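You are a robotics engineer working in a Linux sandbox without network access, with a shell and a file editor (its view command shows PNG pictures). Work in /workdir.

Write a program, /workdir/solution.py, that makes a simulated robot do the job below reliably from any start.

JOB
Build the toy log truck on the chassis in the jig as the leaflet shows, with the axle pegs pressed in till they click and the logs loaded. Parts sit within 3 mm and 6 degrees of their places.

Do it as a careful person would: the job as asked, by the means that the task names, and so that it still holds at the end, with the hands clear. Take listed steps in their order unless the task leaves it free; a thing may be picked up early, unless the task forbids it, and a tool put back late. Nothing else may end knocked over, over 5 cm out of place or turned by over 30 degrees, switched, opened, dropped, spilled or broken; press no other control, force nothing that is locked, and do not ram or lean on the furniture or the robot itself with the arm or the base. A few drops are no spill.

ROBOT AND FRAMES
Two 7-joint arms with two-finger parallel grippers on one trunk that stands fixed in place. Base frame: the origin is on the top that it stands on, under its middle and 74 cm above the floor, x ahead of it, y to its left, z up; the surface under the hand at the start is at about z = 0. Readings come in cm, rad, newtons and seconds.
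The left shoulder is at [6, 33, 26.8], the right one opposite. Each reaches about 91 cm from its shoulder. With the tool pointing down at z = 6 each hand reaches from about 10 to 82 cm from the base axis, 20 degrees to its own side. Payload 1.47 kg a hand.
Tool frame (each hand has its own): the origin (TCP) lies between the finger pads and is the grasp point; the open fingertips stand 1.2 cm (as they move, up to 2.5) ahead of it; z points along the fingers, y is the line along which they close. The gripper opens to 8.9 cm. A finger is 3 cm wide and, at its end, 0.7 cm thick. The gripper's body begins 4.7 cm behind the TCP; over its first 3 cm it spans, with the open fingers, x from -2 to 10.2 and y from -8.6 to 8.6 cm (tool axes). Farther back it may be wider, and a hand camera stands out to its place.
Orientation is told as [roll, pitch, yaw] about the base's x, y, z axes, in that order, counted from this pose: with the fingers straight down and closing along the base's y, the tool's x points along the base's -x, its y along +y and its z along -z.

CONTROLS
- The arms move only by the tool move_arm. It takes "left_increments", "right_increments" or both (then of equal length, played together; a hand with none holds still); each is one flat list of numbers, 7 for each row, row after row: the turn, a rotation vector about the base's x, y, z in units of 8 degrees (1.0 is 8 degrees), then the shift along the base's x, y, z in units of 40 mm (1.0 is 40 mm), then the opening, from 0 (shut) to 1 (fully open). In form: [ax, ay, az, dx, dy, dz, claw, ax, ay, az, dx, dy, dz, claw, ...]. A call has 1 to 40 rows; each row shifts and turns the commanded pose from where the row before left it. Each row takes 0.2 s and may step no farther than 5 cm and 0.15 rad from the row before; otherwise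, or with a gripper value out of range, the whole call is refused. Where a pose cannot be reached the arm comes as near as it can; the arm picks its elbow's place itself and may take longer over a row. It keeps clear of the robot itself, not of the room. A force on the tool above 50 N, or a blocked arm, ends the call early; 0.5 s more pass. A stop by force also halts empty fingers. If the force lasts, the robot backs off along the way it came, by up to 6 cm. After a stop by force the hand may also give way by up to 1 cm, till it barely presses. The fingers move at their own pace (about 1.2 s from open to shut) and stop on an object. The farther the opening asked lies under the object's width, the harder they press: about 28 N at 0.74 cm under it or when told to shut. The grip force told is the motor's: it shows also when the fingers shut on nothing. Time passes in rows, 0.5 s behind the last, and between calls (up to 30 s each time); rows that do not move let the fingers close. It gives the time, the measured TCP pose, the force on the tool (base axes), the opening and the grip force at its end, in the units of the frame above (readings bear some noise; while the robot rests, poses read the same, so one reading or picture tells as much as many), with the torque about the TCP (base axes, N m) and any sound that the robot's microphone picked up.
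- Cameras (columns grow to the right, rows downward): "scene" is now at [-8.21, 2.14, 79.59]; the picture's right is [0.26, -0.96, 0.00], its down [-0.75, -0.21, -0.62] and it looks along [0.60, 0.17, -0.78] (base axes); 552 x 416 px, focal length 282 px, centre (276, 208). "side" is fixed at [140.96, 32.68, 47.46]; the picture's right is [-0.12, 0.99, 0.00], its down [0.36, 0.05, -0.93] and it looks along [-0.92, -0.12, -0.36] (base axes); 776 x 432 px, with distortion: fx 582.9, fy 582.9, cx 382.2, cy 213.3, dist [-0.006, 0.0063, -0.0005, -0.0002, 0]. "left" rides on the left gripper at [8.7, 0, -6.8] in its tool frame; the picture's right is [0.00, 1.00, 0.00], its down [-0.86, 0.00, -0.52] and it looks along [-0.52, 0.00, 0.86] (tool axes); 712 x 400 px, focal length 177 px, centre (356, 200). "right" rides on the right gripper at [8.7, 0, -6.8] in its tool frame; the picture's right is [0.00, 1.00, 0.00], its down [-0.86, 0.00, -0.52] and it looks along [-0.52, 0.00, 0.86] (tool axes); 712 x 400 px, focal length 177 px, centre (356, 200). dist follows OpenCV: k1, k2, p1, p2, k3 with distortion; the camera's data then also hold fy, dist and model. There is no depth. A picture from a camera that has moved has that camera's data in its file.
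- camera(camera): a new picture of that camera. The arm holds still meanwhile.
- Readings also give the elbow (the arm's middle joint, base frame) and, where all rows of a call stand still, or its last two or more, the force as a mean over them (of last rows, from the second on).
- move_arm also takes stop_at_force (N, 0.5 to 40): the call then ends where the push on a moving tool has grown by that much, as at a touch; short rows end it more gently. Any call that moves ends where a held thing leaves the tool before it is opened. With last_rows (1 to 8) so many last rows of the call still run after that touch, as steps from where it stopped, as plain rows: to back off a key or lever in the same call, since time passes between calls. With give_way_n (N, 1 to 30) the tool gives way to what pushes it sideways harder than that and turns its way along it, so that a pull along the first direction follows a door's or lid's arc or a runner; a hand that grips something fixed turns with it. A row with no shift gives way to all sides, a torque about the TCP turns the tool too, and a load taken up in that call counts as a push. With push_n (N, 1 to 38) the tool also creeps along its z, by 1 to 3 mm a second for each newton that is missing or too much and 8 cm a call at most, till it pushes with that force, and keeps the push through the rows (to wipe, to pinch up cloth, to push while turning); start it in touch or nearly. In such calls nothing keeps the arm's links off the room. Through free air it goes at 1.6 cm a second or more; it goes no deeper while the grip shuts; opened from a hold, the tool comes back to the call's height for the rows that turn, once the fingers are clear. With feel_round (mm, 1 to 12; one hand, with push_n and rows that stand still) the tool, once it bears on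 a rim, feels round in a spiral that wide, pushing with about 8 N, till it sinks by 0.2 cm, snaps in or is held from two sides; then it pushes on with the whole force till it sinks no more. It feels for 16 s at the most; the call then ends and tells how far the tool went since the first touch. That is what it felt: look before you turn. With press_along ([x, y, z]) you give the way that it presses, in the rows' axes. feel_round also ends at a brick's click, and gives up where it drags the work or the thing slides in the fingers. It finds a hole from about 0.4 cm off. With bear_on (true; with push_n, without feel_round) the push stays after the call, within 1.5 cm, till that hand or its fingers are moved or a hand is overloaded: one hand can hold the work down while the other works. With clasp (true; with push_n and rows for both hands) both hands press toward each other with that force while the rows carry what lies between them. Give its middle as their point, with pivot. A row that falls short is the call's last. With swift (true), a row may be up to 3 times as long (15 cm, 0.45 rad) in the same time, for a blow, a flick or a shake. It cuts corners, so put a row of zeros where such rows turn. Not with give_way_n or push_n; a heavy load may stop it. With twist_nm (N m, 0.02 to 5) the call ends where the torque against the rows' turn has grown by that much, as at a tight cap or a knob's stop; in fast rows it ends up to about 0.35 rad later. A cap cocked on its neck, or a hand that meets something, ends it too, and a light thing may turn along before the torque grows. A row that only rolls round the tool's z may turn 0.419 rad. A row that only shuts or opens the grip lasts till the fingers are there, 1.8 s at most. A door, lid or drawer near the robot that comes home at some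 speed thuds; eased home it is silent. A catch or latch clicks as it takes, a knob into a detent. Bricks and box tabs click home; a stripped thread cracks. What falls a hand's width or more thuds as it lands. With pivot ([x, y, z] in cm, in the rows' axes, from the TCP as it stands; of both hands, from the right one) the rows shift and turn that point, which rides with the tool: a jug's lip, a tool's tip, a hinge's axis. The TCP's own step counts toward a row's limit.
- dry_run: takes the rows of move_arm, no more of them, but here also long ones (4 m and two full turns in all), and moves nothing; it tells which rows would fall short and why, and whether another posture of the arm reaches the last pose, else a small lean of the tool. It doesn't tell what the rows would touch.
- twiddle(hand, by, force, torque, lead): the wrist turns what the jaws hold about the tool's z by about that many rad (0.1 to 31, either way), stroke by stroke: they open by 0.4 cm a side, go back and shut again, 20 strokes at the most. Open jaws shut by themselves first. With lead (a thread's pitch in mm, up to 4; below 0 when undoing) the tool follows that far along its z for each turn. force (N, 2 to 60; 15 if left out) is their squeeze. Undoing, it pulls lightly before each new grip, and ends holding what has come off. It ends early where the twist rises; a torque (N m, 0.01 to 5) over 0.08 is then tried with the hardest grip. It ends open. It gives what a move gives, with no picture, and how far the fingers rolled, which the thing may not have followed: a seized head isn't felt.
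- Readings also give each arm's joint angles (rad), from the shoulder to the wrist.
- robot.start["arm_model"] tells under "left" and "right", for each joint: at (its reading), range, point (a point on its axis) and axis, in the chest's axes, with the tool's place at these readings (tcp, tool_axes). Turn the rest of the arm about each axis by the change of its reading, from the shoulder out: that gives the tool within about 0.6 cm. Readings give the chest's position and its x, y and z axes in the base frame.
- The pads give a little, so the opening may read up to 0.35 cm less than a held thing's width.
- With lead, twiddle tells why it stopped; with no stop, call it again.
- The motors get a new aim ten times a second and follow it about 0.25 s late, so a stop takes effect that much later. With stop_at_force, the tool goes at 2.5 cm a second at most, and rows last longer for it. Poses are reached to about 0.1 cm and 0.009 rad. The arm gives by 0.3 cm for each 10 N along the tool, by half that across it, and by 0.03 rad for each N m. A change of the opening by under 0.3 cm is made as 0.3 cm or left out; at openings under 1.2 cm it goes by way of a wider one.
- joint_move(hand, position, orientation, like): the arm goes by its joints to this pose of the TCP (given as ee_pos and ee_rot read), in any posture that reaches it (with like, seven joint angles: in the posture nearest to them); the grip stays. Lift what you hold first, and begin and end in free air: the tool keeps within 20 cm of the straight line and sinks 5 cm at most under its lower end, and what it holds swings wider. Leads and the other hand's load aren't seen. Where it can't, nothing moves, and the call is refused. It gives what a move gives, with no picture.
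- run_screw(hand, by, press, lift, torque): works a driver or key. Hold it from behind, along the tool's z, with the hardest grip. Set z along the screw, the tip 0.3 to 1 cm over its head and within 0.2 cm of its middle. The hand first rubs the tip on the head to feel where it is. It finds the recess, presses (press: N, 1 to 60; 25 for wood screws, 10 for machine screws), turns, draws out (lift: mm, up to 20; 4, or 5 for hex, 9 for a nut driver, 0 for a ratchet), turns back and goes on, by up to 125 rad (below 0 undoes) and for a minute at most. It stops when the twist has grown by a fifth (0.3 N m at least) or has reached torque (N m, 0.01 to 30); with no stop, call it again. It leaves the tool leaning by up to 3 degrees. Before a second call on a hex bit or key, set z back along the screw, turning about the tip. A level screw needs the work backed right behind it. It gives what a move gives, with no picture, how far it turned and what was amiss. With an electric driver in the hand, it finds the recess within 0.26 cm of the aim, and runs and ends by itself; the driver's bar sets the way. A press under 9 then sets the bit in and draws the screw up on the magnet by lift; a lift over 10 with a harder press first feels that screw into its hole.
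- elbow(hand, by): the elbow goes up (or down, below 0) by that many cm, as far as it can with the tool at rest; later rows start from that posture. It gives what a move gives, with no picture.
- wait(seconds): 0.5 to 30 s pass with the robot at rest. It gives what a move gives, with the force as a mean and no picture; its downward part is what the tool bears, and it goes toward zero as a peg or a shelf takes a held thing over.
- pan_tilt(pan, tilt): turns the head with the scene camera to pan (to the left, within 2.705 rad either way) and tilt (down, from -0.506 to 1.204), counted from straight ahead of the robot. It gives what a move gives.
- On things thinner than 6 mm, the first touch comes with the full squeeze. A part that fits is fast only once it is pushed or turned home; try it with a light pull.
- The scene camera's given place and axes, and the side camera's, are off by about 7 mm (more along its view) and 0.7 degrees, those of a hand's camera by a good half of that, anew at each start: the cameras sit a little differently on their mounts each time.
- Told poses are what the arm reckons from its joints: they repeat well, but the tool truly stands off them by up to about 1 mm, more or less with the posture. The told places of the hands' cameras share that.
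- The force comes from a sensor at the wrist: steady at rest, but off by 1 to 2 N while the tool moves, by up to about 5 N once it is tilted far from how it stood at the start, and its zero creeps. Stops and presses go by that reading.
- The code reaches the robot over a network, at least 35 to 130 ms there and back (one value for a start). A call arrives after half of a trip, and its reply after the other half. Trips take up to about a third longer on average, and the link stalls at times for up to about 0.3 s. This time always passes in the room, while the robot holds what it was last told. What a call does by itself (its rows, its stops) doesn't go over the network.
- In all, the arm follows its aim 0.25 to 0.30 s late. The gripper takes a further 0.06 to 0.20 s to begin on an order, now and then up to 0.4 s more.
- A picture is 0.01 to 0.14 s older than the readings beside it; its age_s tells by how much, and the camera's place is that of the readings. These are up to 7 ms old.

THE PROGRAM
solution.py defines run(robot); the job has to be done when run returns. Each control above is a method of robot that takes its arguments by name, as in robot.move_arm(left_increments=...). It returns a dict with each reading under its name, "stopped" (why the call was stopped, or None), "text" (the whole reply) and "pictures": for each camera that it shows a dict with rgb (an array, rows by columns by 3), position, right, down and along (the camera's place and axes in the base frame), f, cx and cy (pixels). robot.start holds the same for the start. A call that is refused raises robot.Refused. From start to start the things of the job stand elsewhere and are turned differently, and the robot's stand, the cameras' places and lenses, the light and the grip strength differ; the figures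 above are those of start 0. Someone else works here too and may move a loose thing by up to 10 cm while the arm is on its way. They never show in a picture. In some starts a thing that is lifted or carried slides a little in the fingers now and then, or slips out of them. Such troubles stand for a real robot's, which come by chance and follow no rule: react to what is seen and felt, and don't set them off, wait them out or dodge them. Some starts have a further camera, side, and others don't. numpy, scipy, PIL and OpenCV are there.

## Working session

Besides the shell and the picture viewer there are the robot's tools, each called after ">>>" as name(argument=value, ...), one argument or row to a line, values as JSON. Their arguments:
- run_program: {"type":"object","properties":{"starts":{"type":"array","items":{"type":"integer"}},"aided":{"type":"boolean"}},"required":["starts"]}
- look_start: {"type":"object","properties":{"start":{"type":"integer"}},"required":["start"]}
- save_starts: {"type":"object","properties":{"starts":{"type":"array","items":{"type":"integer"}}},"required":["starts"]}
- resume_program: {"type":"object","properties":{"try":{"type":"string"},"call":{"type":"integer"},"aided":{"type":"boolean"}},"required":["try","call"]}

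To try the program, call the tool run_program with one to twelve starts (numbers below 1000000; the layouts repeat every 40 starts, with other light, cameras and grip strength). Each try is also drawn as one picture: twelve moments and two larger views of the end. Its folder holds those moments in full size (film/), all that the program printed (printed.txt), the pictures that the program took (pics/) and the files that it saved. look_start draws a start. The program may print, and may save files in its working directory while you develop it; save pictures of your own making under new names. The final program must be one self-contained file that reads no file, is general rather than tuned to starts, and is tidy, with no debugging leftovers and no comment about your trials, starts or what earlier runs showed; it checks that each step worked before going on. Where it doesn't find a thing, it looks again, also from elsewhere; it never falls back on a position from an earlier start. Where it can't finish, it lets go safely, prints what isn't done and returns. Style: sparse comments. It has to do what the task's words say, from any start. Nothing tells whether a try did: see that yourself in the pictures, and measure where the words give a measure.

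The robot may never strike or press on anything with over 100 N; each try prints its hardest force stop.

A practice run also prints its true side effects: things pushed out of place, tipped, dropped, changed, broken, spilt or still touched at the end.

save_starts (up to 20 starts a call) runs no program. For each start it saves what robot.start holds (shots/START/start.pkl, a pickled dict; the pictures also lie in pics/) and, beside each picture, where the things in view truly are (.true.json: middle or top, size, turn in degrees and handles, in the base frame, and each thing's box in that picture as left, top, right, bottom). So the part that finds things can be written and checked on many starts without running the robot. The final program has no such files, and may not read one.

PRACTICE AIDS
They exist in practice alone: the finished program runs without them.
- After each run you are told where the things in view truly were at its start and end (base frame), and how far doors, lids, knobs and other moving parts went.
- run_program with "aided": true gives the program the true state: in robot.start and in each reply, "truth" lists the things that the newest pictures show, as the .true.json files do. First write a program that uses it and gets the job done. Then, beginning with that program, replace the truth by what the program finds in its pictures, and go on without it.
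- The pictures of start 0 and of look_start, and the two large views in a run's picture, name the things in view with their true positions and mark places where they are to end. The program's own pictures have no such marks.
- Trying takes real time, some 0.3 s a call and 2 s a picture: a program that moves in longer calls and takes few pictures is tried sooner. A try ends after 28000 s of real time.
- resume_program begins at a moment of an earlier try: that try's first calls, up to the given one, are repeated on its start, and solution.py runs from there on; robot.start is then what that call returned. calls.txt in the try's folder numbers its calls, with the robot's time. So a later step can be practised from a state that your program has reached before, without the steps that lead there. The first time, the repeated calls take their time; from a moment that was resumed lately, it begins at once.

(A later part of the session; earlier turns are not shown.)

View /workdir/tmp/s1.png

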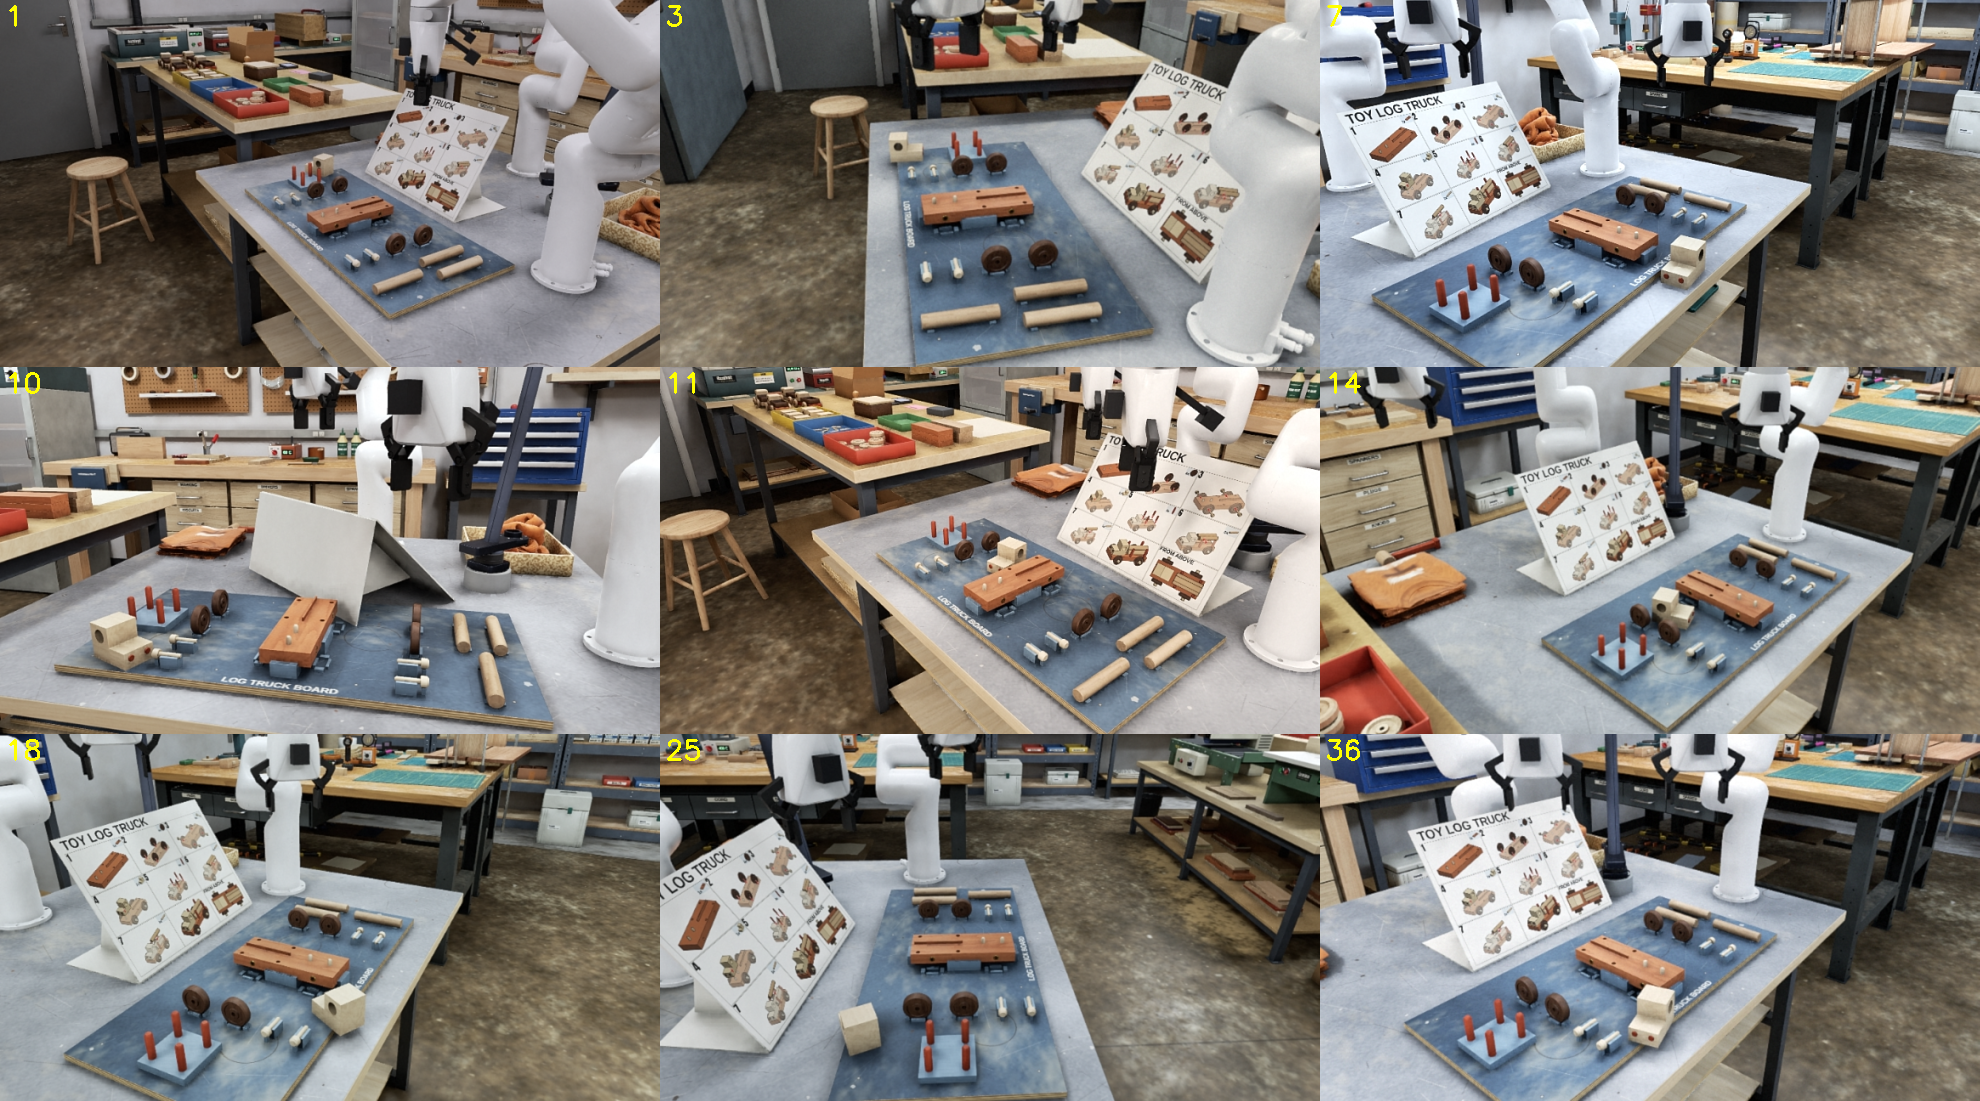

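View /workdir/tmp/s2.png

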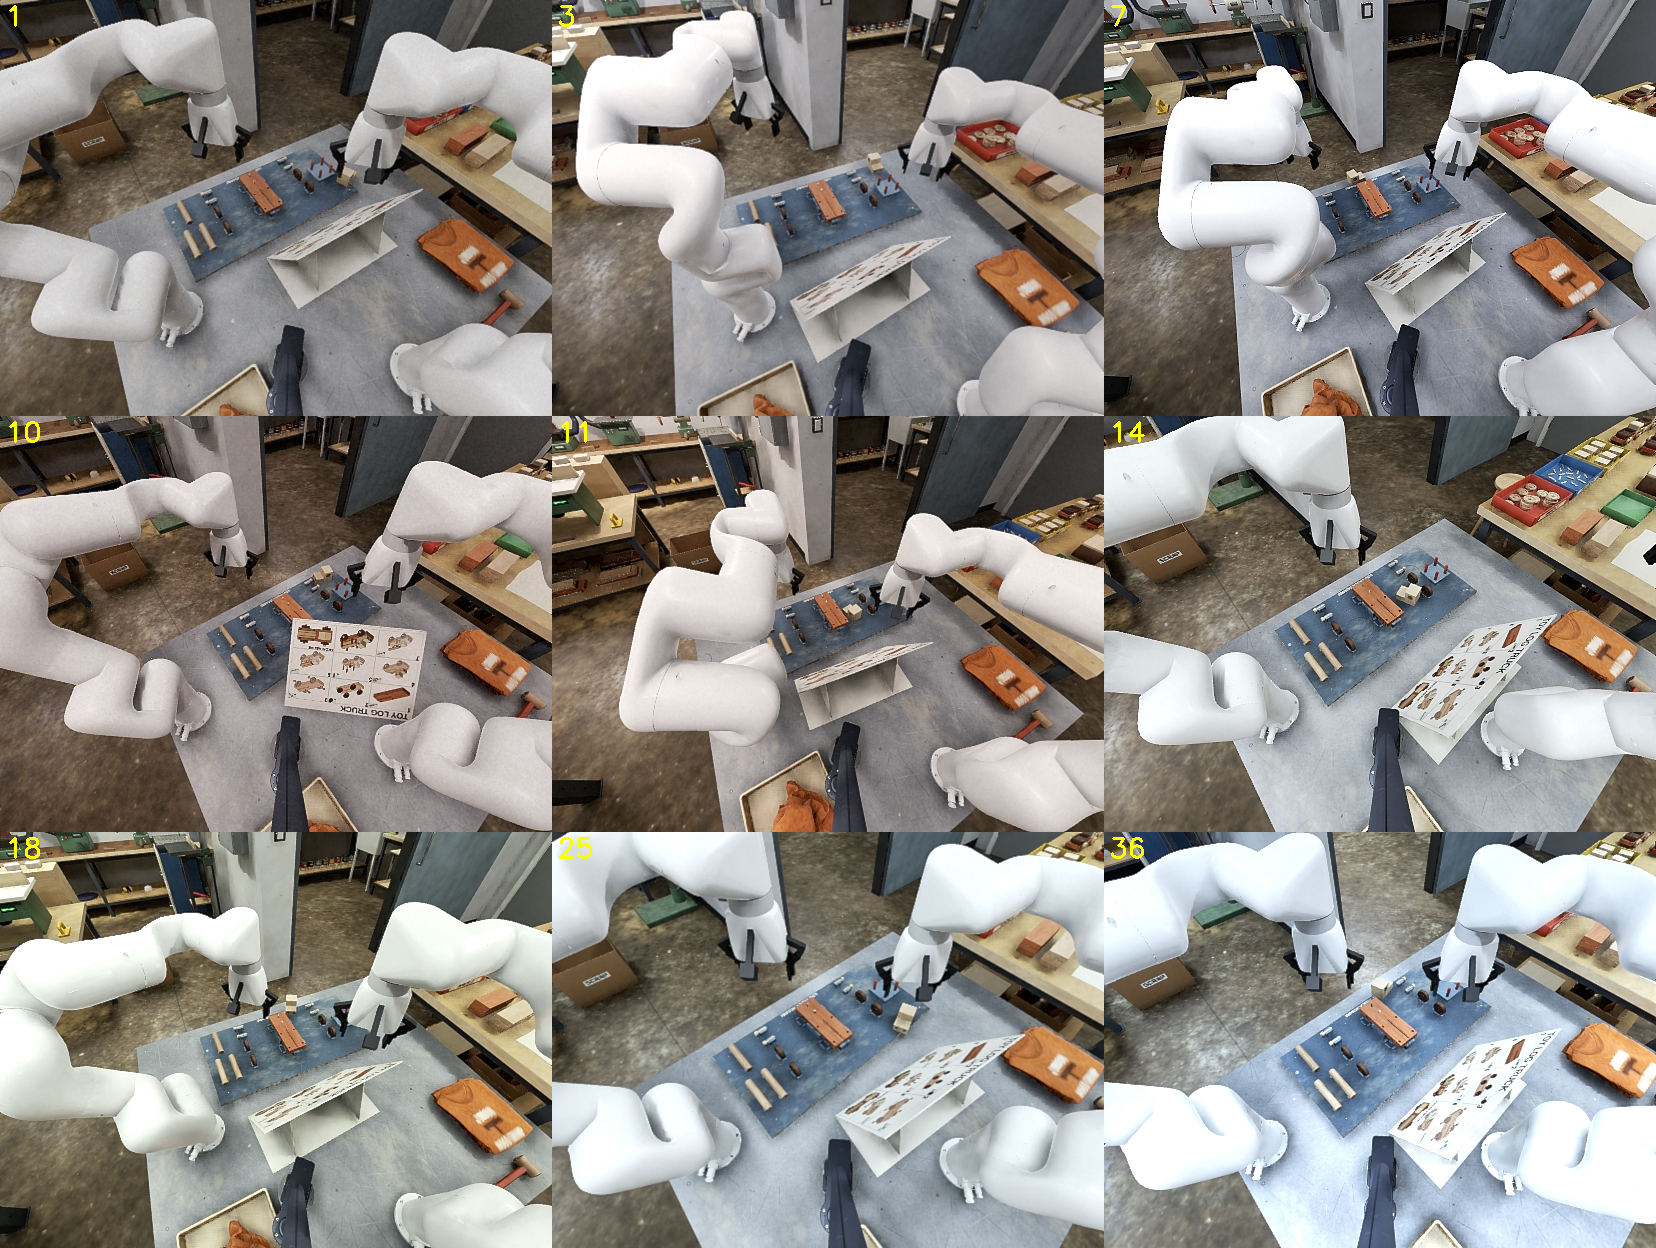

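```bash
cd /workdir; cat > tmp/truth.py <<'E'
import pickle,json,glob,numpy as np
def things(i):
    th={}
    for f in glob.glob(f'/workdir/shots/{i}/pics/*.true.json'):
        for t in json.load(open(f))['things']:
            th[(t['name'],tuple(t['centre']))]=t
    return list(th.values())
U=np.array([1,1,0])/2**.5;V=np.array([-1,1,0])/2**.5
def origin(i):
    w=np.array([t['centre'] for t in things(i) if 'wheel' in t['name']])
    return w.mean(0)*[1,1,0]
if __name__=='__main__':
    import collections
    acc=collections.defaultdict(list)
    for i in range(40):
        o=origin(i)
        for t in things(i):
            d=np.array(t['centre'])-o
            p=np.array([d@U,d@V,d[2]])
            if 'cab' in t['name']: print(i,o[:2].round(2),'cab',p.round(1),t['yaw']-45,t['tilt'], 'dist L',np.hypot(t['centre'][0]-6,t['centre'][1]-33).round(1),'R',np.hypot(t['centre'][0]-6,t['centre'][1]+33).round(1))
            else: acc[(t['name'],round(p[0]/2+.13),round(p[1]/2+.13))].append(list(p)+[t['yaw'],t['tilt']])
    for k,v in sorted(acc.items()):
        v=np.array(v);print(k,len(v),v.mean(0).round(2),v.std(0).round(2))
    print([t for t in things(10)])
E
python3 tmp/truth.py
```

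```text
0 [51.22 18.68] cab [ 21.6 -20.7   3.6] -11.0 15 dist L 76.3 R 91.5
1 [51.22 18.68] cab [ -7.2 -35.3   4.3] 20.0 0 dist L 78.8 R 68.6
2 [51.22 18.68] cab [ 21.8 -26.3   3.7] 83.0 12 dist L 81.2 R 93.0
3 [51.22 25.78] cab [ 16.  -30.7   4.3] -96.0 0 dist L 80.2 R 92.0
4 [51.22 18.68] cab [-11.  -22.2   4.3] -184.0 0 dist L 65.2 R 60.1
5 [51.22 25.78] cab [ 19.9 -27.3   4.1] -122.0 16 dist L 79.6 R 95.1
6 [51.22 18.68] cab [  9.5 -25.8   4.3] 9.0 0 dist L 74.8 R 80.9
7 [51.22 25.78] cab [21.6  1.2  2.9] 6.0 0 dist L 60.4 R 95.8
8 [51.22 18.68] cab [-10.3 -26.9   4.3] 29.0 0 dist L 70.0 R 62.4
9 [51.22 18.68] cab [ 15.3 -33.2   4.3] 28.0 0 dist L 84.0 R 88.6
10 [47.8   1.12] cab [ 14.3 -25.9   4.3] -201.0 0 dist L 80.8 R 74.8
11 [51.22 18.68] cab [-1.1 -8.7  4.3] 100.0 0 dist L 54.9 R 67.5
12 [51.22 25.78] cab [ -8.1 -29.    4.3] -207.0 0 dist L 68.7 R 68.2
13 [51.22 25.78] cab [ -7.8 -10.7   4.3] -51.0 0 dist L 51.5 R 65.8
14 [44.15  4.53] cab [ -0.5 -11.4   4.3] 111.0 0 dist L 58.9 R 54.3
15 [51.22 18.68] cab [ -9.5 -26.2   4.3] 30.0 0 dist L 69.4 R 62.8
16 [51.22 18.68] cab [ 10.4 -31.    4.3] -94.0 0 dist L 79.9 R 83.2
17 [51.22 18.68] cab [ 10.9 -24.7   4.3] -89.0 0 dist L 74.4 R 81.9
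18 [51.22 18.68] cab [18.  -9.4  4.3] -119.0 0 dist L 65.1 R 86.7
19 [51.22 18.68] cab [ -8.1 -24.7   4.3] 37.0 0 dist L 68.2 R 63.7
20 [44.18 25.78] cab [ 22.2 -32.6   3.5] -192.0 17 dist L 78.3 R 92.5
21 [51.22 25.78] cab [ 18.  -37.1   3.9] -24.0 13 dist L 86.7 R 95.6
22 [51.22 18.68] cab [ 16.4 -31.9   4.3] -105.0 0 dist L 83.3 R 89.2
23 [51.22 25.78] cab [ 14.6 -37.7   3.7] -80.0 25 dist L 85.5 R 92.5
24 [44.2  11.65] cab [ 14.7 -33.8   4.3] -55.0 0 dist L 80.4 R 78.9
25 [44.12  4.58] cab [-13.3 -22.    4.3] -157.0 0 dist L 69.4 R 46.1
26 [51.22 18.68] cab [ 18.6 -32.    4.3] 53.0 0 dist L 84.4 R 91.3
27 [44.12  4.58] cab [ -8.1 -36.5   4. ] 57.0 17 dist L 83.6 R 58.5
28 [51.22 18.68] cab [ 16.8 -30.9   4.3] -200.0 0 dist L 82.7 R 89.3
29 [51.22 25.78] cab [-11.9 -28.    4.3] -37.0 0 dist L 66.8 R 64.3
30 [51.22 25.78] cab [ 22.  -31.4   3.7] 82.0 11 dist L 84.2 R 98.0
31 [51.22 18.68] cab [17.7 -9.4  4.3] 125.0 0 dist L 64.9 R 86.4
32 [51.22 18.68] cab [18.3 -9.7  4.3] 43.0 0 dist L 65.5 R 87.0
33 [51.22 25.78] cab [-12.4 -12.7   4.3] -139.0 0 dist L 51.8 R 61.2
34 [51.22 25.78] cab [ 21.1 -30.5   3.6] 3.0 21 dist L 82.9 R 96.9
35 [51.22 25.78] cab [ 11.2 -33.2   4.3] 7.0 0 dist L 79.9 R 87.9
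36 [44.15 -2.52] cab [17.7 -9.9  4.3] 17.0 0 dist L 65.0 R 68.0
37 [51.22 18.68] cab [21.6 -0.4  3.6] 10.0 20 dist L 60.8 R 90.3
38 [51.22 18.68] cab [ -0.8 -10.1   4.3] -68.0 0 dist L 56.3 R 68.0
39 [51.22 25.78] cab [ -1.6 -11.2   4.3] -172.0 0 dist L 54.5 R 71.9
('headed axle peg', 5, -9) 40 [  10.53  -17.85    3.2  -135.93   90.  ] [0.03 0.02 0.   0.26 0.  ]
('headed axle peg', 5, 9) 40 [  10.6    17.86    3.2  -125.95   90.  ] [4.000e-02 1.000e-02 0.000e+00 3.945e+01 0.000e+00]
('headed axle peg', 8, -9) 40 [  15.55  -17.92    3.2  -135.93   90.  ] [0.03 0.02 0.   0.26 0.  ]
('headed axle peg', 8, 9) 40 [  15.55   17.86    3.2  -130.57   90.  ] [3.000e-02 2.000e-02 0.000e+00 2.812e+01 0.000e+00]
('oak toy log', -1, 13) 40 [ -2.91  25.42   2.5  135.    90.  ] [0.04 0.01 0.   0.   0.  ]
('oak toy log', -1, 16) 40 [ -2.91  30.93   2.5  135.    90.  ] [0.03 0.02 0.   0.   0.  ]
('oak toy log', 6, 14) 40 [ 11.56  28.43   2.5  135.    90.  ] [0.04 0.03 0.   0.   0.  ]
('red stake', -1, -15) 40 [ -1.48 -31.01   4.3  135.     0.  ] [0.02 0.02 0.   0.   0.  ]
('red stake', -1, -13) 40 [ -1.48 -25.5    4.3  135.     0.  ] [0.03 0.02 0.   0.   0.  ]
('red stake', 2, -15) 40 [  4.03 -31.     4.3  135.     0.  ] [0.02 0.01 0.   0.   0.  ]
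('red stake', 2, -13) 40 [  4.04 -25.5    4.3  135.     0.  ] [0.03 0.02 0.   0.   0.  ]
('walnut truck wheel', -2, -9) 40 [ -4.03 -17.99   3.9   40.5   90.  ] [1.00e-02 1.00e-02 0.00e+00 2.81e+01 0.00e+00]
('walnut truck wheel', -2, 9) 40 [-3.97 18.    3.9  40.5  90.  ] [2.00e-02 1.00e-02 0.00e+00 2.81e+01 0.00e+00]
('walnut truck wheel', 2, -9) 40 [  4.02 -18.     3.9   40.5   90.  ] [2.00e-02 1.00e-02 0.00e+00 2.81e+01 0.00e+00]
('walnut truck wheel', 2, 9) 40 [ 3.97 17.99  3.9  36.   90.  ] [3.000e-02 1.000e-02 0.000e+00 3.923e+01 0.000e+00]
[{'name': 'log truck cab', 'centre': [76.2, -7.1, 4.3], 'size': [5.0, 7.8, 5.8], 'yaw': -156.0, 'tilt': 0, 'foot_top_z': [1.4, 7.2], 'box': [215, 247, 255, 284]}, {'name': 'walnut truck wheel', 'centre': [63.4, -8.8, 3.9], 'size': [5.0, 5.0, 1.4], 'yaw': -135.0, 'tilt': 90, 'foot_top_z': [1.3, 6.5], 'box': [201, 218, 228, 239]}, {'name': 'walnut truck wheel', 'centre': [37.9, 16.7, 3.9], 'size': [5.0, 5.0, 1.4], 'yaw': -135.0, 'tilt': 90, 'foot_top_z': [1.3, 6.5], 'box': [293, 90, 323, 121]}, {'name': 'walnut truck wheel', 'centre': [57.7, -14.4, 3.9], 'size': [5.0, 5.0, 1.4], 'yaw': -135.0, 'tilt': 90, 'foot_top_z': [1.3, 6.5], 'box': [161, 198, 194, 219]}, {'name': 'walnut truck wheel', 'centre': [32.2, 11.0, 3.9], 'size': [5.0, 5.0, 1.4], 'yaw': -135.0, 'tilt': 90, 'foot_top_z': [1.3, 6.5], 'box': [243, 41, 282, 79]}, {'name': 'red stake', 'centre': [68.6, -14.1, 4.3], 'size': [1.2, 1.2, 5.4], 'yaw': 135.0, 'tilt': 0, 'foot_top_z': [1.6, 7.0], 'box': [191, 239, 209, 255]}, {'name': 'red stake', 'centre': [64.7, -18.0, 4.3], 'size': [1.2, 1.2, 5.4], 'yaw': 135.0, 'tilt': 0, 'foot_top_z': [1.6, 7.0], 'box': [165, 227, 186, 243]}, {'name': 'red stake', 'centre': [72.5, -18.0, 4.3], 'size': [1.2, 1.2, 5.4], 'yaw': 135.0, 'tilt': 0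, 'foot_top_z': [1.6, 7.0], 'box': [183, 251, 200, 266]}, {'name': 'red stake', 'centre': [68.6, -21.9, 4.3], 'size': [1.2, 1.2, 5.4], 'yaw': 135.0, 'tilt': 0, 'foot_top_z': [1.6, 7.0], 'box': [158, 239, 178, 255]}, {'name': 'oak toy log', 'centre': [27.6, 16.9, 2.5], 'size': [2.2, 2.2, 11.4], 'yaw': 135.0, 'tilt': 90, 'foot_top_z': [1.3, 3.7], 'box': [274, 0, 338, 64]}, {'name': 'oak toy log', 'centre': [23.8, 20.8, 2.5], 'size': [2.2, 2.2, 11.4], 'yaw': 135.0, 'tilt': 90, 'foot_top_z': [1.3, 3.7], 'box': [333, 0, 366, 29]}, {'name': 'oak toy log', 'centre': [35.8, 29.3, 2.5], 'size': [2.2, 2.2, 11.4], 'yaw': 135.0, 'tilt': 90, 'foot_top_z': [1.3, 3.7], 'box': [358, 53, 413, 122]}, {'name': 'headed axle peg', 'centre': [71.3, -0.6, 3.2], 'size': [1.5, 1.5, 4.5], 'yaw': -135.0, 'tilt': 90, 'foot_top_z': [2.4, 4.0]}, {'name': 'headed axle peg', 'centre': [46.1, 24.6, 3.2], 'size': [1.5, 1.5, 4.5], 'yaw': 45.0, 'tilt': 90, 'foot_top_z': [2.4, 4.0], 'box': [349, 144, 369, 164]}, {'name': 'headed axle peg', 'centre': [67.8, -4.2, 3.2], 'size': [1.5, 1.5, 4.5], 'yaw': -135.0, 'tilt': 90, 'foot_top_z': [2.4, 4.0], 'box': [236, 234, 248, 246]}, {'name': 'headed axle peg', 'centre': [42.5, 21.1, 3.2], 'size': [1.5, 1.5, 4.5], 'yaw': 45.0, 'tilt': 90, 'foot_top_z': [2.4, 4.0], 'box': [329, 123, 349, 145]}]
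```

```bash
cd /workdir; cat > tmp/d.py <<'E'
import pickle,numpy as np
from scipy.spatial.transform import Rotation as Ro
R0=np.diag([-1.,1,-1])
for i in range(0,40):
    s=pickle.load(open(f'shots/{i}/start.pkl','rb'))
    P=s['pictures']
    out=[]
    for h in ('left','right'):
        R=Ro.from_euler('xyz',s[h+'_ee_rot']).as_matrix()@R0
        p=P[h]
        out.append(f"{h[0]} {p['rgb'].shape[:2]} f{p['f']} {p['cx']},{p['cy']} {'D' if 'dist' in p else ''} {(R.T@(p['position']-s[h+'_ee_pos'])).round(1)} {(R.T@p['along']).round(2)}")
    p=P['scene']
    print(i,*out[:1],'| sc',p['rgb'].shape[:2],p['f'],'D' if 'dist' in p else '',p['position'],np.round(s['left_joint angles'],1), np.round(s['left_ee_rot'],1))
E
python3 tmp/d.py
```

```text
0 l (400, 712) f176.6 356.0,200.0  [ 8.6  0.1 -6.9] [-0.52  0.    0.86] | sc (416, 552) 282.4  [-8.21  2.14 79.59] [ 0.9 -0.8 -0.5  2.2 -0.4  1.7 -2.6] [-0.  0.  0.]
1 l (400, 712) f176.6 356.0,200.0  [ 8.7 -0.1 -7. ] [-0.52  0.    0.86] | sc (416, 552) 252.8  [-8.3   1.61 79.32] [ 1.3 -0.7 -0.7  2.1 -0.4  1.6 -2.5] [0. 0. 0.]
2 l (400, 712) f176.6 356.0,200.0  [ 8.8  0.  -6.9] [-0.52 -0.    0.86] | sc (416, 552) 218.7  [-8.14  2.05 79.66] [ 0.7 -0.5 -0.6  2.3 -0.3  1.3 -2.8] [0. 0. 0.]
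3 l (400, 712) f176.6 356.0,200.0  [ 8.7  0.  -6.9] [-0.52 -0.    0.86] | sc (416, 552) 246.2  [-8.28  2.93 79.82] [-0.7 -0.2  0.3  1.8  0.1  1.5  2.8] [-0. -0.  0.]
4 l (400, 712) f176.6 356.0,200.0  [ 8.6 -0.  -7. ] [-0.52  0.    0.86] | sc (416, 552) 268.3  [-8.37  1.77 79.28] [ 1.5 -0.9 -1.   2.1 -0.7  1.7 -2.4] [0. 0. 0.]
5 l (400, 712) f176.6 356.0,200.0  [ 8.7 -0.  -7. ] [-0.52 -0.    0.86] | sc (416, 552) 213.2  [-10.47   4.05  78.23] [-1.1 -0.3  0.7  2.1  0.2  1.3  2.6] [ 0.  0. -0.]
6 l (400, 712) f176.6 356.0,200.0  [ 8.6 -0.  -6.9] [-0.52 -0.    0.86] | sc (416, 552) 269.3  [-8.6   2.99 79.46] [-1.  -0.4  0.7  2.1  0.3  1.4  2.8] [0. 0. 0.]
7 l (400, 712) f176.6 356.0,200.0  [ 8.6  0.  -6.9] [-0.52  0.    0.86] | sc (416, 552) 223.1  [-8.32  2.8  79.72] [-1.1 -0.4  0.6  2.2  0.2  1.4  2.5] [0. 0. 0.]
8 l (400, 712) f176.6 356.0,200.0  [ 8.6  0.1 -6.9] [-0.52  0.    0.86] | sc (416, 552) 263.5  [-8.26  2.23 79.56] [ 1.1 -0.7 -0.6  2.2 -0.4  1.5 -2.6] [ 0.  0. -0.]
9 l (400, 712) f176.6 356.0,200.0  [ 8.7  0.  -7. ] [-0.52 -0.    0.86] | sc (416, 552) 250.4  [-8.54  2.87 79.47] [ 1.1 -0.9 -0.7  2.3 -0.5  1.7 -2.6] [ 0. -0.  0.]
10 l (400, 712) f176.6 356.0,200.0  [ 8.6  0.  -6.9] [-0.52 -0.    0.86] | sc (416, 552) 220.5  [-8.41  1.21 79.11] [ 1.3 -0.5 -0.9  2.1 -0.4  1.3 -2.6] [0. 0. 0.]
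11 l (400, 712) f176.6 356.0,200.0  [ 8.6 -0.  -6.9] [-0.52 -0.    0.86] | sc (416, 552) 208.8  [-8.44  2.48 79.42] [-0.8 -0.8  0.6  2.3  0.4  1.5  2.7] [0. 0. 0.]
12 l (400, 712) f176.6 356.0,200.0  [ 8.7  0.1 -6.9] [-0.52 -0.    0.86] | sc (416, 552) 228.9  [-7.98  4.45 81.39] [ 1.  -0.7 -0.7  2.1 -0.4  1.6 -2.7] [0. 0. 0.]
13 l (400, 712) f176.6 356.0,200.0  [ 8.7 -0.1 -6.9] [-0.52  0.    0.86] | sc (416, 552) 264.3  [-8.45  2.84 79.56] [-0.7 -0.7  0.3  2.2  0.2  1.6  2.7] [0. 0. 0.]
14 l (400, 712) f176.6 356.0,200.0  [ 8.7  0.1 -7. ] [-0.52 -0.    0.86] | sc (416, 552) 252.1  [-8.69  0.7  78.72] [ 1.1 -0.5 -0.4  2.1 -0.2  1.5 -2.4] [0. 0. 0.]
15 l (400, 712) f176.6 356.0,200.0  [ 8.7  0.  -7. ] [-0.52  0.    0.86] | sc (416, 552) 237.2  [-7.87  2.7  80.29] [ 1.5 -0.9 -0.8  2.  -0.6  1.8 -2.4] [0. 0. 0.]
16 l (400, 712) f176.6 356.0,200.0  [ 8.6 -0.  -6.9] [-0.52 -0.    0.86] | sc (416, 552) 278.3  [-8.18  3.74 80.45] [ 1.  -0.5 -0.8  2.2 -0.4  1.3 -2.8] [0. 0. 0.]
17 l (400, 712) f176.6 356.0,200.0  [ 8.6  0.1 -6.9] [-0.52 -0.    0.86] | sc (416, 552) 266.2  [-8.24  2.58 79.51] [-0.8 -0.4  0.6  2.2  0.2  1.3  2.8] [0. 0. 0.]
18 l (400, 712) f176.6 356.0,200.0  [ 8.7 -0.1 -6.9] [-0.52 -0.    0.86] | sc (416, 552) 232.3  [-8.4   2.83 79.63] [ 0.6 -0.6 -0.3  2.3 -0.2  1.4 -2.8] [0. 0. 0.]
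19 l (400, 712) f176.6 356.0,200.0  [ 8.5  0.  -6.8] [-0.52 -0.    0.86] | sc (416, 552) 279.5  [-8.1   1.56 79.55] [ 1.2 -0.7 -0.7  2.3 -0.4  1.5 -2.5] [0. 0. 0.]
20 l (400, 712) f176.6 356.0,200.0  [ 8.7  0.  -7. ] [-0.52 -0.    0.86] | sc (416, 552) 252.9  [-8.64  3.1  79.47] [-0.9 -0.3  0.5  1.9  0.1  1.4  2.7] [0. 0. 0.]
21 l (400, 712) f176.6 356.0,200.0  [ 8.7 -0.  -6.9] [-0.52  0.    0.86] | sc (416, 552) 277.6  [-8.13  4.27 80.96] [-0.9 -0.4  0.4  2.1  0.2  1.4  2.6] [ 0. -0.  0.]
22 l (400, 712) f176.6 356.0,200.0  [ 8.6 -0.  -6.9] [-0.52 -0.    0.86] | sc (416, 552) 207.0  [-8.2   2.2  79.62] [ 1.1 -0.7 -0.6  2.1 -0.4  1.7 -2.5] [ 0. -0. -0.]
23 l (400, 712) f176.6 356.0,200.0  [ 8.6 -0.  -6.9] [-0.52  0.    0.86] | sc (416, 552) 206.5  [-8.29  2.88 79.81] [-0.7 -0.6  0.4  2.3  0.2  1.5  2.7] [0. 0. 0.]
24 l (400, 712) f176.6 356.0,200.0  [ 8.6  0.  -6.9] [-0.52  0.    0.86] | sc (416, 552) 280.9  [-8.48  1.78 79.15] [ 1.1 -0.8 -0.4  2.2 -0.3  1.7 -2.4] [0. 0. 0.]
25 l (400, 712) f176.6 356.0,200.0  [ 8.7 -0.  -6.9] [-0.52 -0.    0.86] | sc (416, 552) 270.8  [-8.62  0.6  78.78] [ 0.9 -0.5 -0.3  2.1 -0.1  1.6 -2.5] [0. 0. 0.]
26 l (400, 712) f176.6 356.0,200.0  [ 8.6  0.1 -7. ] [-0.52  0.    0.86] | sc (416, 552) 225.6  [-8.24  2.11 79.54] [-0.9 -0.5  0.6  2.3  0.3  1.3  2.7] [0. 0. 0.]
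27 l (400, 712) f176.6 356.0,200.0  [ 8.6 -0.  -6.9] [-0.52 -0.    0.86] | sc (416, 552) 262.9  [-8.59  0.74 78.83] [ 0.8 -0.4 -0.2  2.2 -0.1  1.3 -2.5] [0. 0. 0.]
28 l (400, 712) f176.6 356.0,200.0  [ 8.7 -0.  -7. ] [-0.52  0.    0.86] | sc (416, 552) 241.5  [-8.39  2.7  79.59] [ 0.6 -0.5 -0.3  2.2 -0.2  1.5 -2.8] [0. 0. 0.]
29 l (400, 712) f176.6 356.0,200.0  [ 8.7 -0.  -6.9] [-0.52 -0.    0.86] | sc (416, 552) 242.2  [-9.76  3.91 78.74] [ 1.  -0.7 -0.8  2.3 -0.5  1.4 -2.7] [0. 0. 0.]
30 l (400, 712) f176.6 356.0,200.0  [ 8.7 -0.1 -6.9] [-0.52 -0.    0.86] | sc (416, 552) 262.0  [-8.2   2.73 79.84] [-0.8 -0.7  0.4  2.3  0.3  1.5  2.6] [0. 0. 0.]
31 l (400, 712) f176.6 356.0,200.0  [ 8.6  0.  -6.9] [-0.52 -0.    0.86] | sc (416, 552) 222.0  [-8.35  2.65 79.61] [-1.2 -0.3  0.8  2.   0.2  1.4  2.6] [ 0.  0. -0.]
32 l (400, 712) f176.6 356.0,200.0  [ 8.7  0.  -6.9] [-0.52  0.    0.86] | sc (416, 552) 219.3  [-8.31  2.01 79.42] [-1.  -0.7  0.6  2.3  0.4  1.4  2.6] [0. 0. 0.]
33 l (400, 712) f176.6 356.0,200.0  [ 8.6  0.1 -6.9] [-0.52  0.    0.85] | sc (416, 552) 251.4  [-8.19  2.99 79.42] [-0.9 -0.3  0.5  2.   0.1  1.3  2.7] [0. 0. 0.]
34 l (400, 712) f176.6 356.0,200.0  [ 8.7 -0.1 -6.9] [-0.52  0.    0.86] | sc (416, 552) 286.6  [-8.27  2.91 79.83] [-0.8 -0.4  0.3  2.1  0.1  1.4  2.7] [0. 0. 0.]
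35 l (400, 712) f176.6 356.0,200.0  [ 8.6  0.  -6.9] [-0.52  0.    0.86] | sc (416, 552) 263.3  [-8.55  3.3  79.68] [-0.5 -0.2  0.2  1.9  0.   1.4  2.8] [0. 0. 0.]
36 l (400, 712) f176.6 356.0,200.0  [ 8.7  0.1 -6.9] [-0.52  0.    0.86] | sc (416, 552) 267.4  [-8.63  0.41 78.76] [ 0.8 -0.4 -0.2  2.1 -0.1  1.4 -2.5] [0. 0. 0.]
37 l (400, 712) f176.6 356.0,200.0  [ 8.6 -0.1 -6.9] [-0.52  0.    0.86] | sc (416, 552) 234.9  [-8.35  1.92 79.35] [-1.  -0.3  0.6  2.1  0.2  1.3  2.6] [-0.  0.  0.]
38 l (400, 712) f176.6 356.0,200.0  [ 8.6  0.  -6.9] [-0.52  0.    0.86] | sc (416, 552) 263.4  [-8.73  2.92 79.28] [-1.6 -0.3  0.4  2.1  0.1  1.3  2. ] [0. 0. 0.]
39 l (400, 712) f176.6 356.0,200.0  [ 8.7 -0.1 -6.9] [-0.52  0.    0.86] | sc (416, 552) 217.2  [-8.49  3.17 79.68] [-0.9 -0.3  0.5  2.   0.2  1.4  2.7] [0. 0. 0.]
```

>>> look_start(
  start=10,
)

```text
t: 0.0
left_ee_pos: [44.58, 24.36, 29.02]
left_ee_rot: [0.0, 0.002, 0.0]
left_force: [0.0, 0.0, 0.0]
left_wrist_torque: [0.0, 0.0, 0.0]
left_width: 8.88
left_grasp_force: 0.0
left_joint angles: [1.283, -0.482, -0.878, 2.135, -0.374, 1.347, -2.588]
left_elbow: [6.88, 44.31, 54.29]
right_ee_pos: [35.3, -16.95, 36.17]
right_ee_rot: [0.0, 0.0, 0.0]
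right_force: [0.0, 0.0, 0.0]
right_wrist_torque: [0.0, 0.0, 0.0]
right_width: 8.88
right_grasp_force: 0.1
right_joint angles: [1.066, -0.536, -0.407, 2.105, -0.204, 1.536, -2.423]
right_elbow: [2.61, -43.5, 54.51]
chest position: [-0.01, 0.0, 26.8]
chest axes: [[1.0, 0.0, 0.0], [0.0, 1.0, 0.0], [0.0, 0.0, 1.0]]
head pan, tilt: [0.159, 0.958]
pictures: runs/003_start10/pics/000_scene.png, runs/003_start10/pics/000_right.png, runs/003_start10/pics/000_left.png, runs/003_start10/pics/000_side.png
```

View /workdir/runs/003_start10/pics/000_left.png

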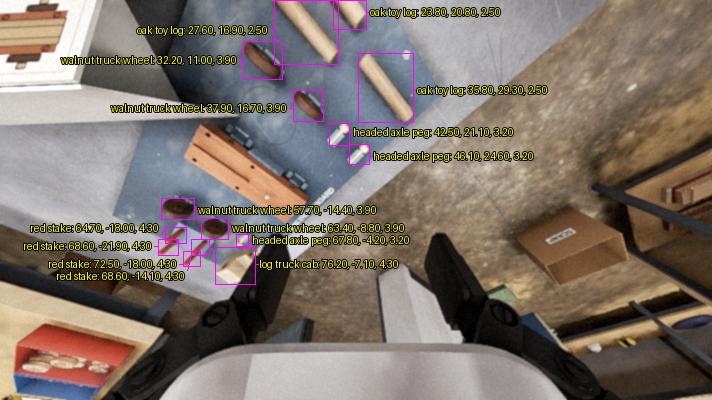

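```bash
cd /workdir; cat > tmp/e.py <<'E'
import pickle,numpy as np,cv2,sys
sys.path.insert(0,'tmp')
from truth import *
def ortho(p,o,z=1.4,s=4):
    us=np.arange(-45,30,1/s);vs=np.arange(45,-50,-1/s)
    uu,vv=np.meshgrid(us,vs,indexing='ij')
    P=o+uu[...,None]*U+vv[...,None]*V+np.array([0,0,z])
    d=P-p['position']
    x=d@p['right']/(d@p['along'])*p['f']+p['cx'];y=d@p['down']/(d@p['along'])*p['f']+p['cy']
    return cv2.remap(p['rgb'],x.astype('f4'),y.astype('f4'),cv2.INTER_LINEAR)[::-1,:,::-1]
ims=[]
for i in range(40):
    s=pickle.load(open(f'shots/{i}/start.pkl','rb'))
    im=ortho(s['pictures']['scene'],origin(i),s=3.2).copy()
    cv2.putText(im,str(i),(5,25),0,0.9,(0,255,255),2);ims.append(im)
cv2.imwrite('tmp/o.png',np.vstack([np.hstack(ims[k:k+7]+[ims[0]*0]*(7-len(ims[k:k+7]))) for k in range(0,40,7)]))
E
python3 tmp/e.py
```

```text
(no output)
```

View /workdir/tmp/o.png

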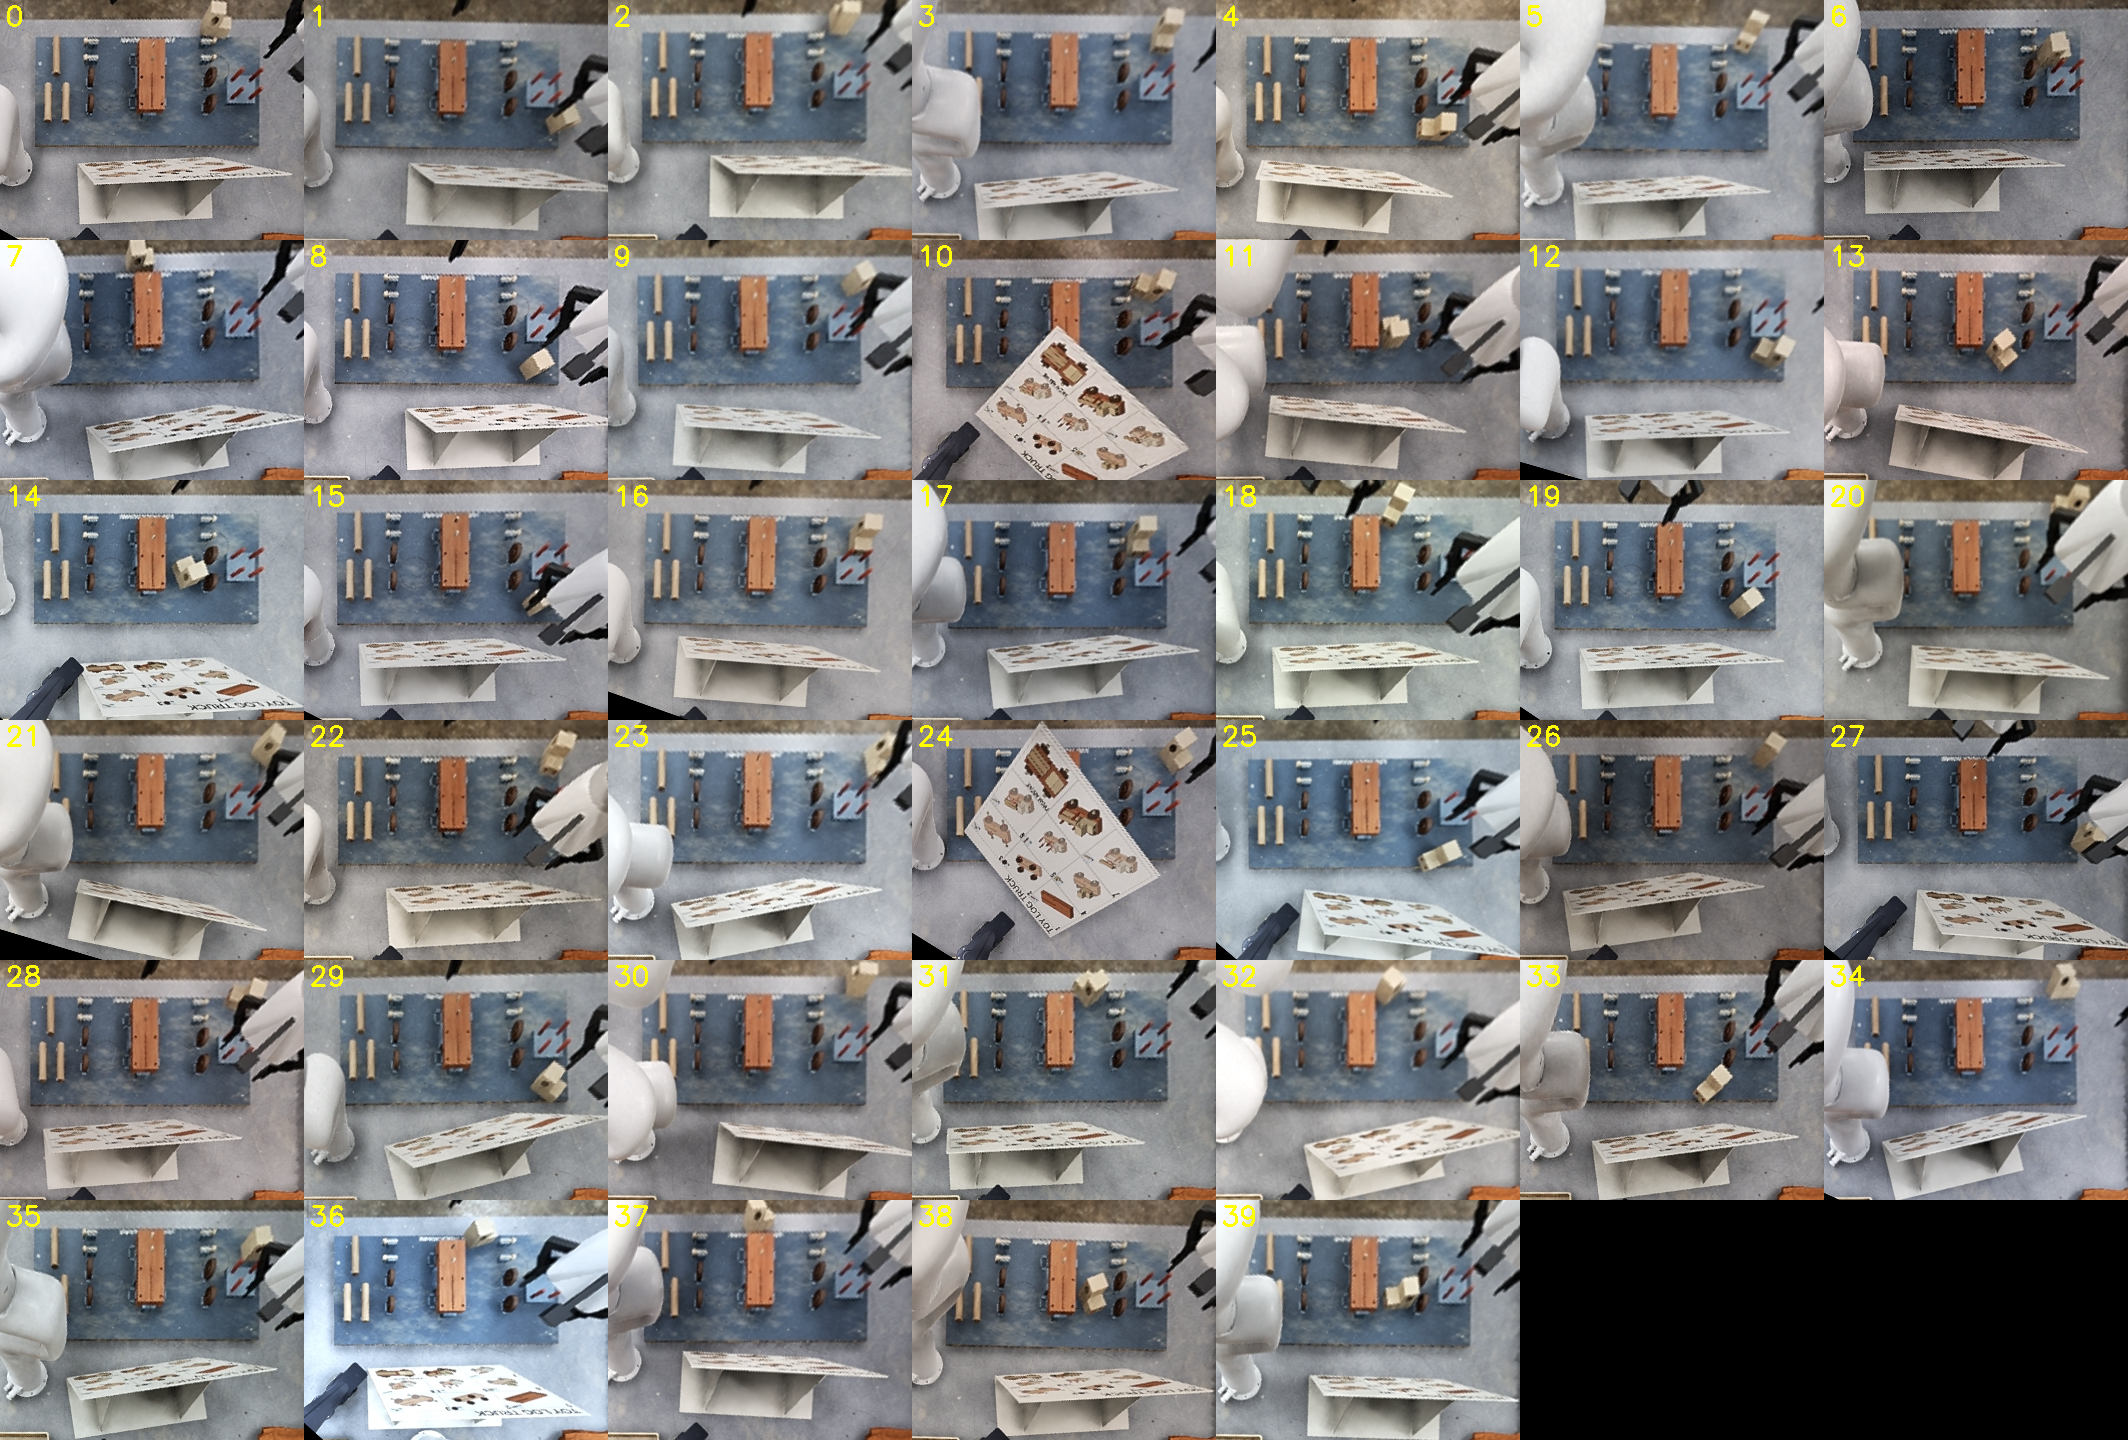

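```bash
cd /workdir; cat > tmp/f.py <<'E'
import pickle,numpy as np,cv2,sys
i=int(sys.argv[1])
s=pickle.load(open(f'shots/{i}/start.pkl','rb'))
ims=[s['pictures'][c]['rgb'][:,:,::-1] for c in ('side','scene','left','right')]
h=max(i.shape[0] for i in ims);w=max(i.shape[1] for i in ims)
ims=[cv2.copyMakeBorder(i,0,h-i.shape[0],0,w-i.shape[1],0) for i in ims]
cv2.imwrite('tmp/f.png',np.vstack([np.hstack(ims[:2]),np.hstack(ims[2:])]))
print(s['text'])
E
python3 tmp/f.py 24
```

```text
t: 0.0
left_ee_pos: [32.18, 22.3, 37.2]
left_ee_rot: [0.0, 0.0, 0.0]
left_force: [0.0, 0.0, 0.0]
left_wrist_torque: [0.0, 0.0, 0.0]
left_width: 8.88
left_grasp_force: 0.1
left_joint angles: [1.124, -0.752, -0.445, 2.178, -0.3, 1.662, -2.382]
left_elbow: [0.9, 48.9, 51.38]
right_ee_pos: [38.08, -9.04, 38.16]
right_ee_rot: [-0.002, 0.0, 0.0]
right_force: [0.0, 0.0, 0.0]
right_wrist_torque: [0.0, 0.0, 0.0]
right_width: 8.88
right_grasp_force: 0.0
right_joint angles: [0.81, -0.25, -0.14, 1.859, -0.035, 1.532, -2.468]
right_elbow: [5.01, -35.1, 56.48]
chest position: [0.01, -0.03, 26.81]
chest axes: [[1.0, -0.0002, 0.0], [0.0002, 1.0, 0.0], [0.0, 0.0, 1.0]]
head pan, tilt: [0.232, 0.953]
```

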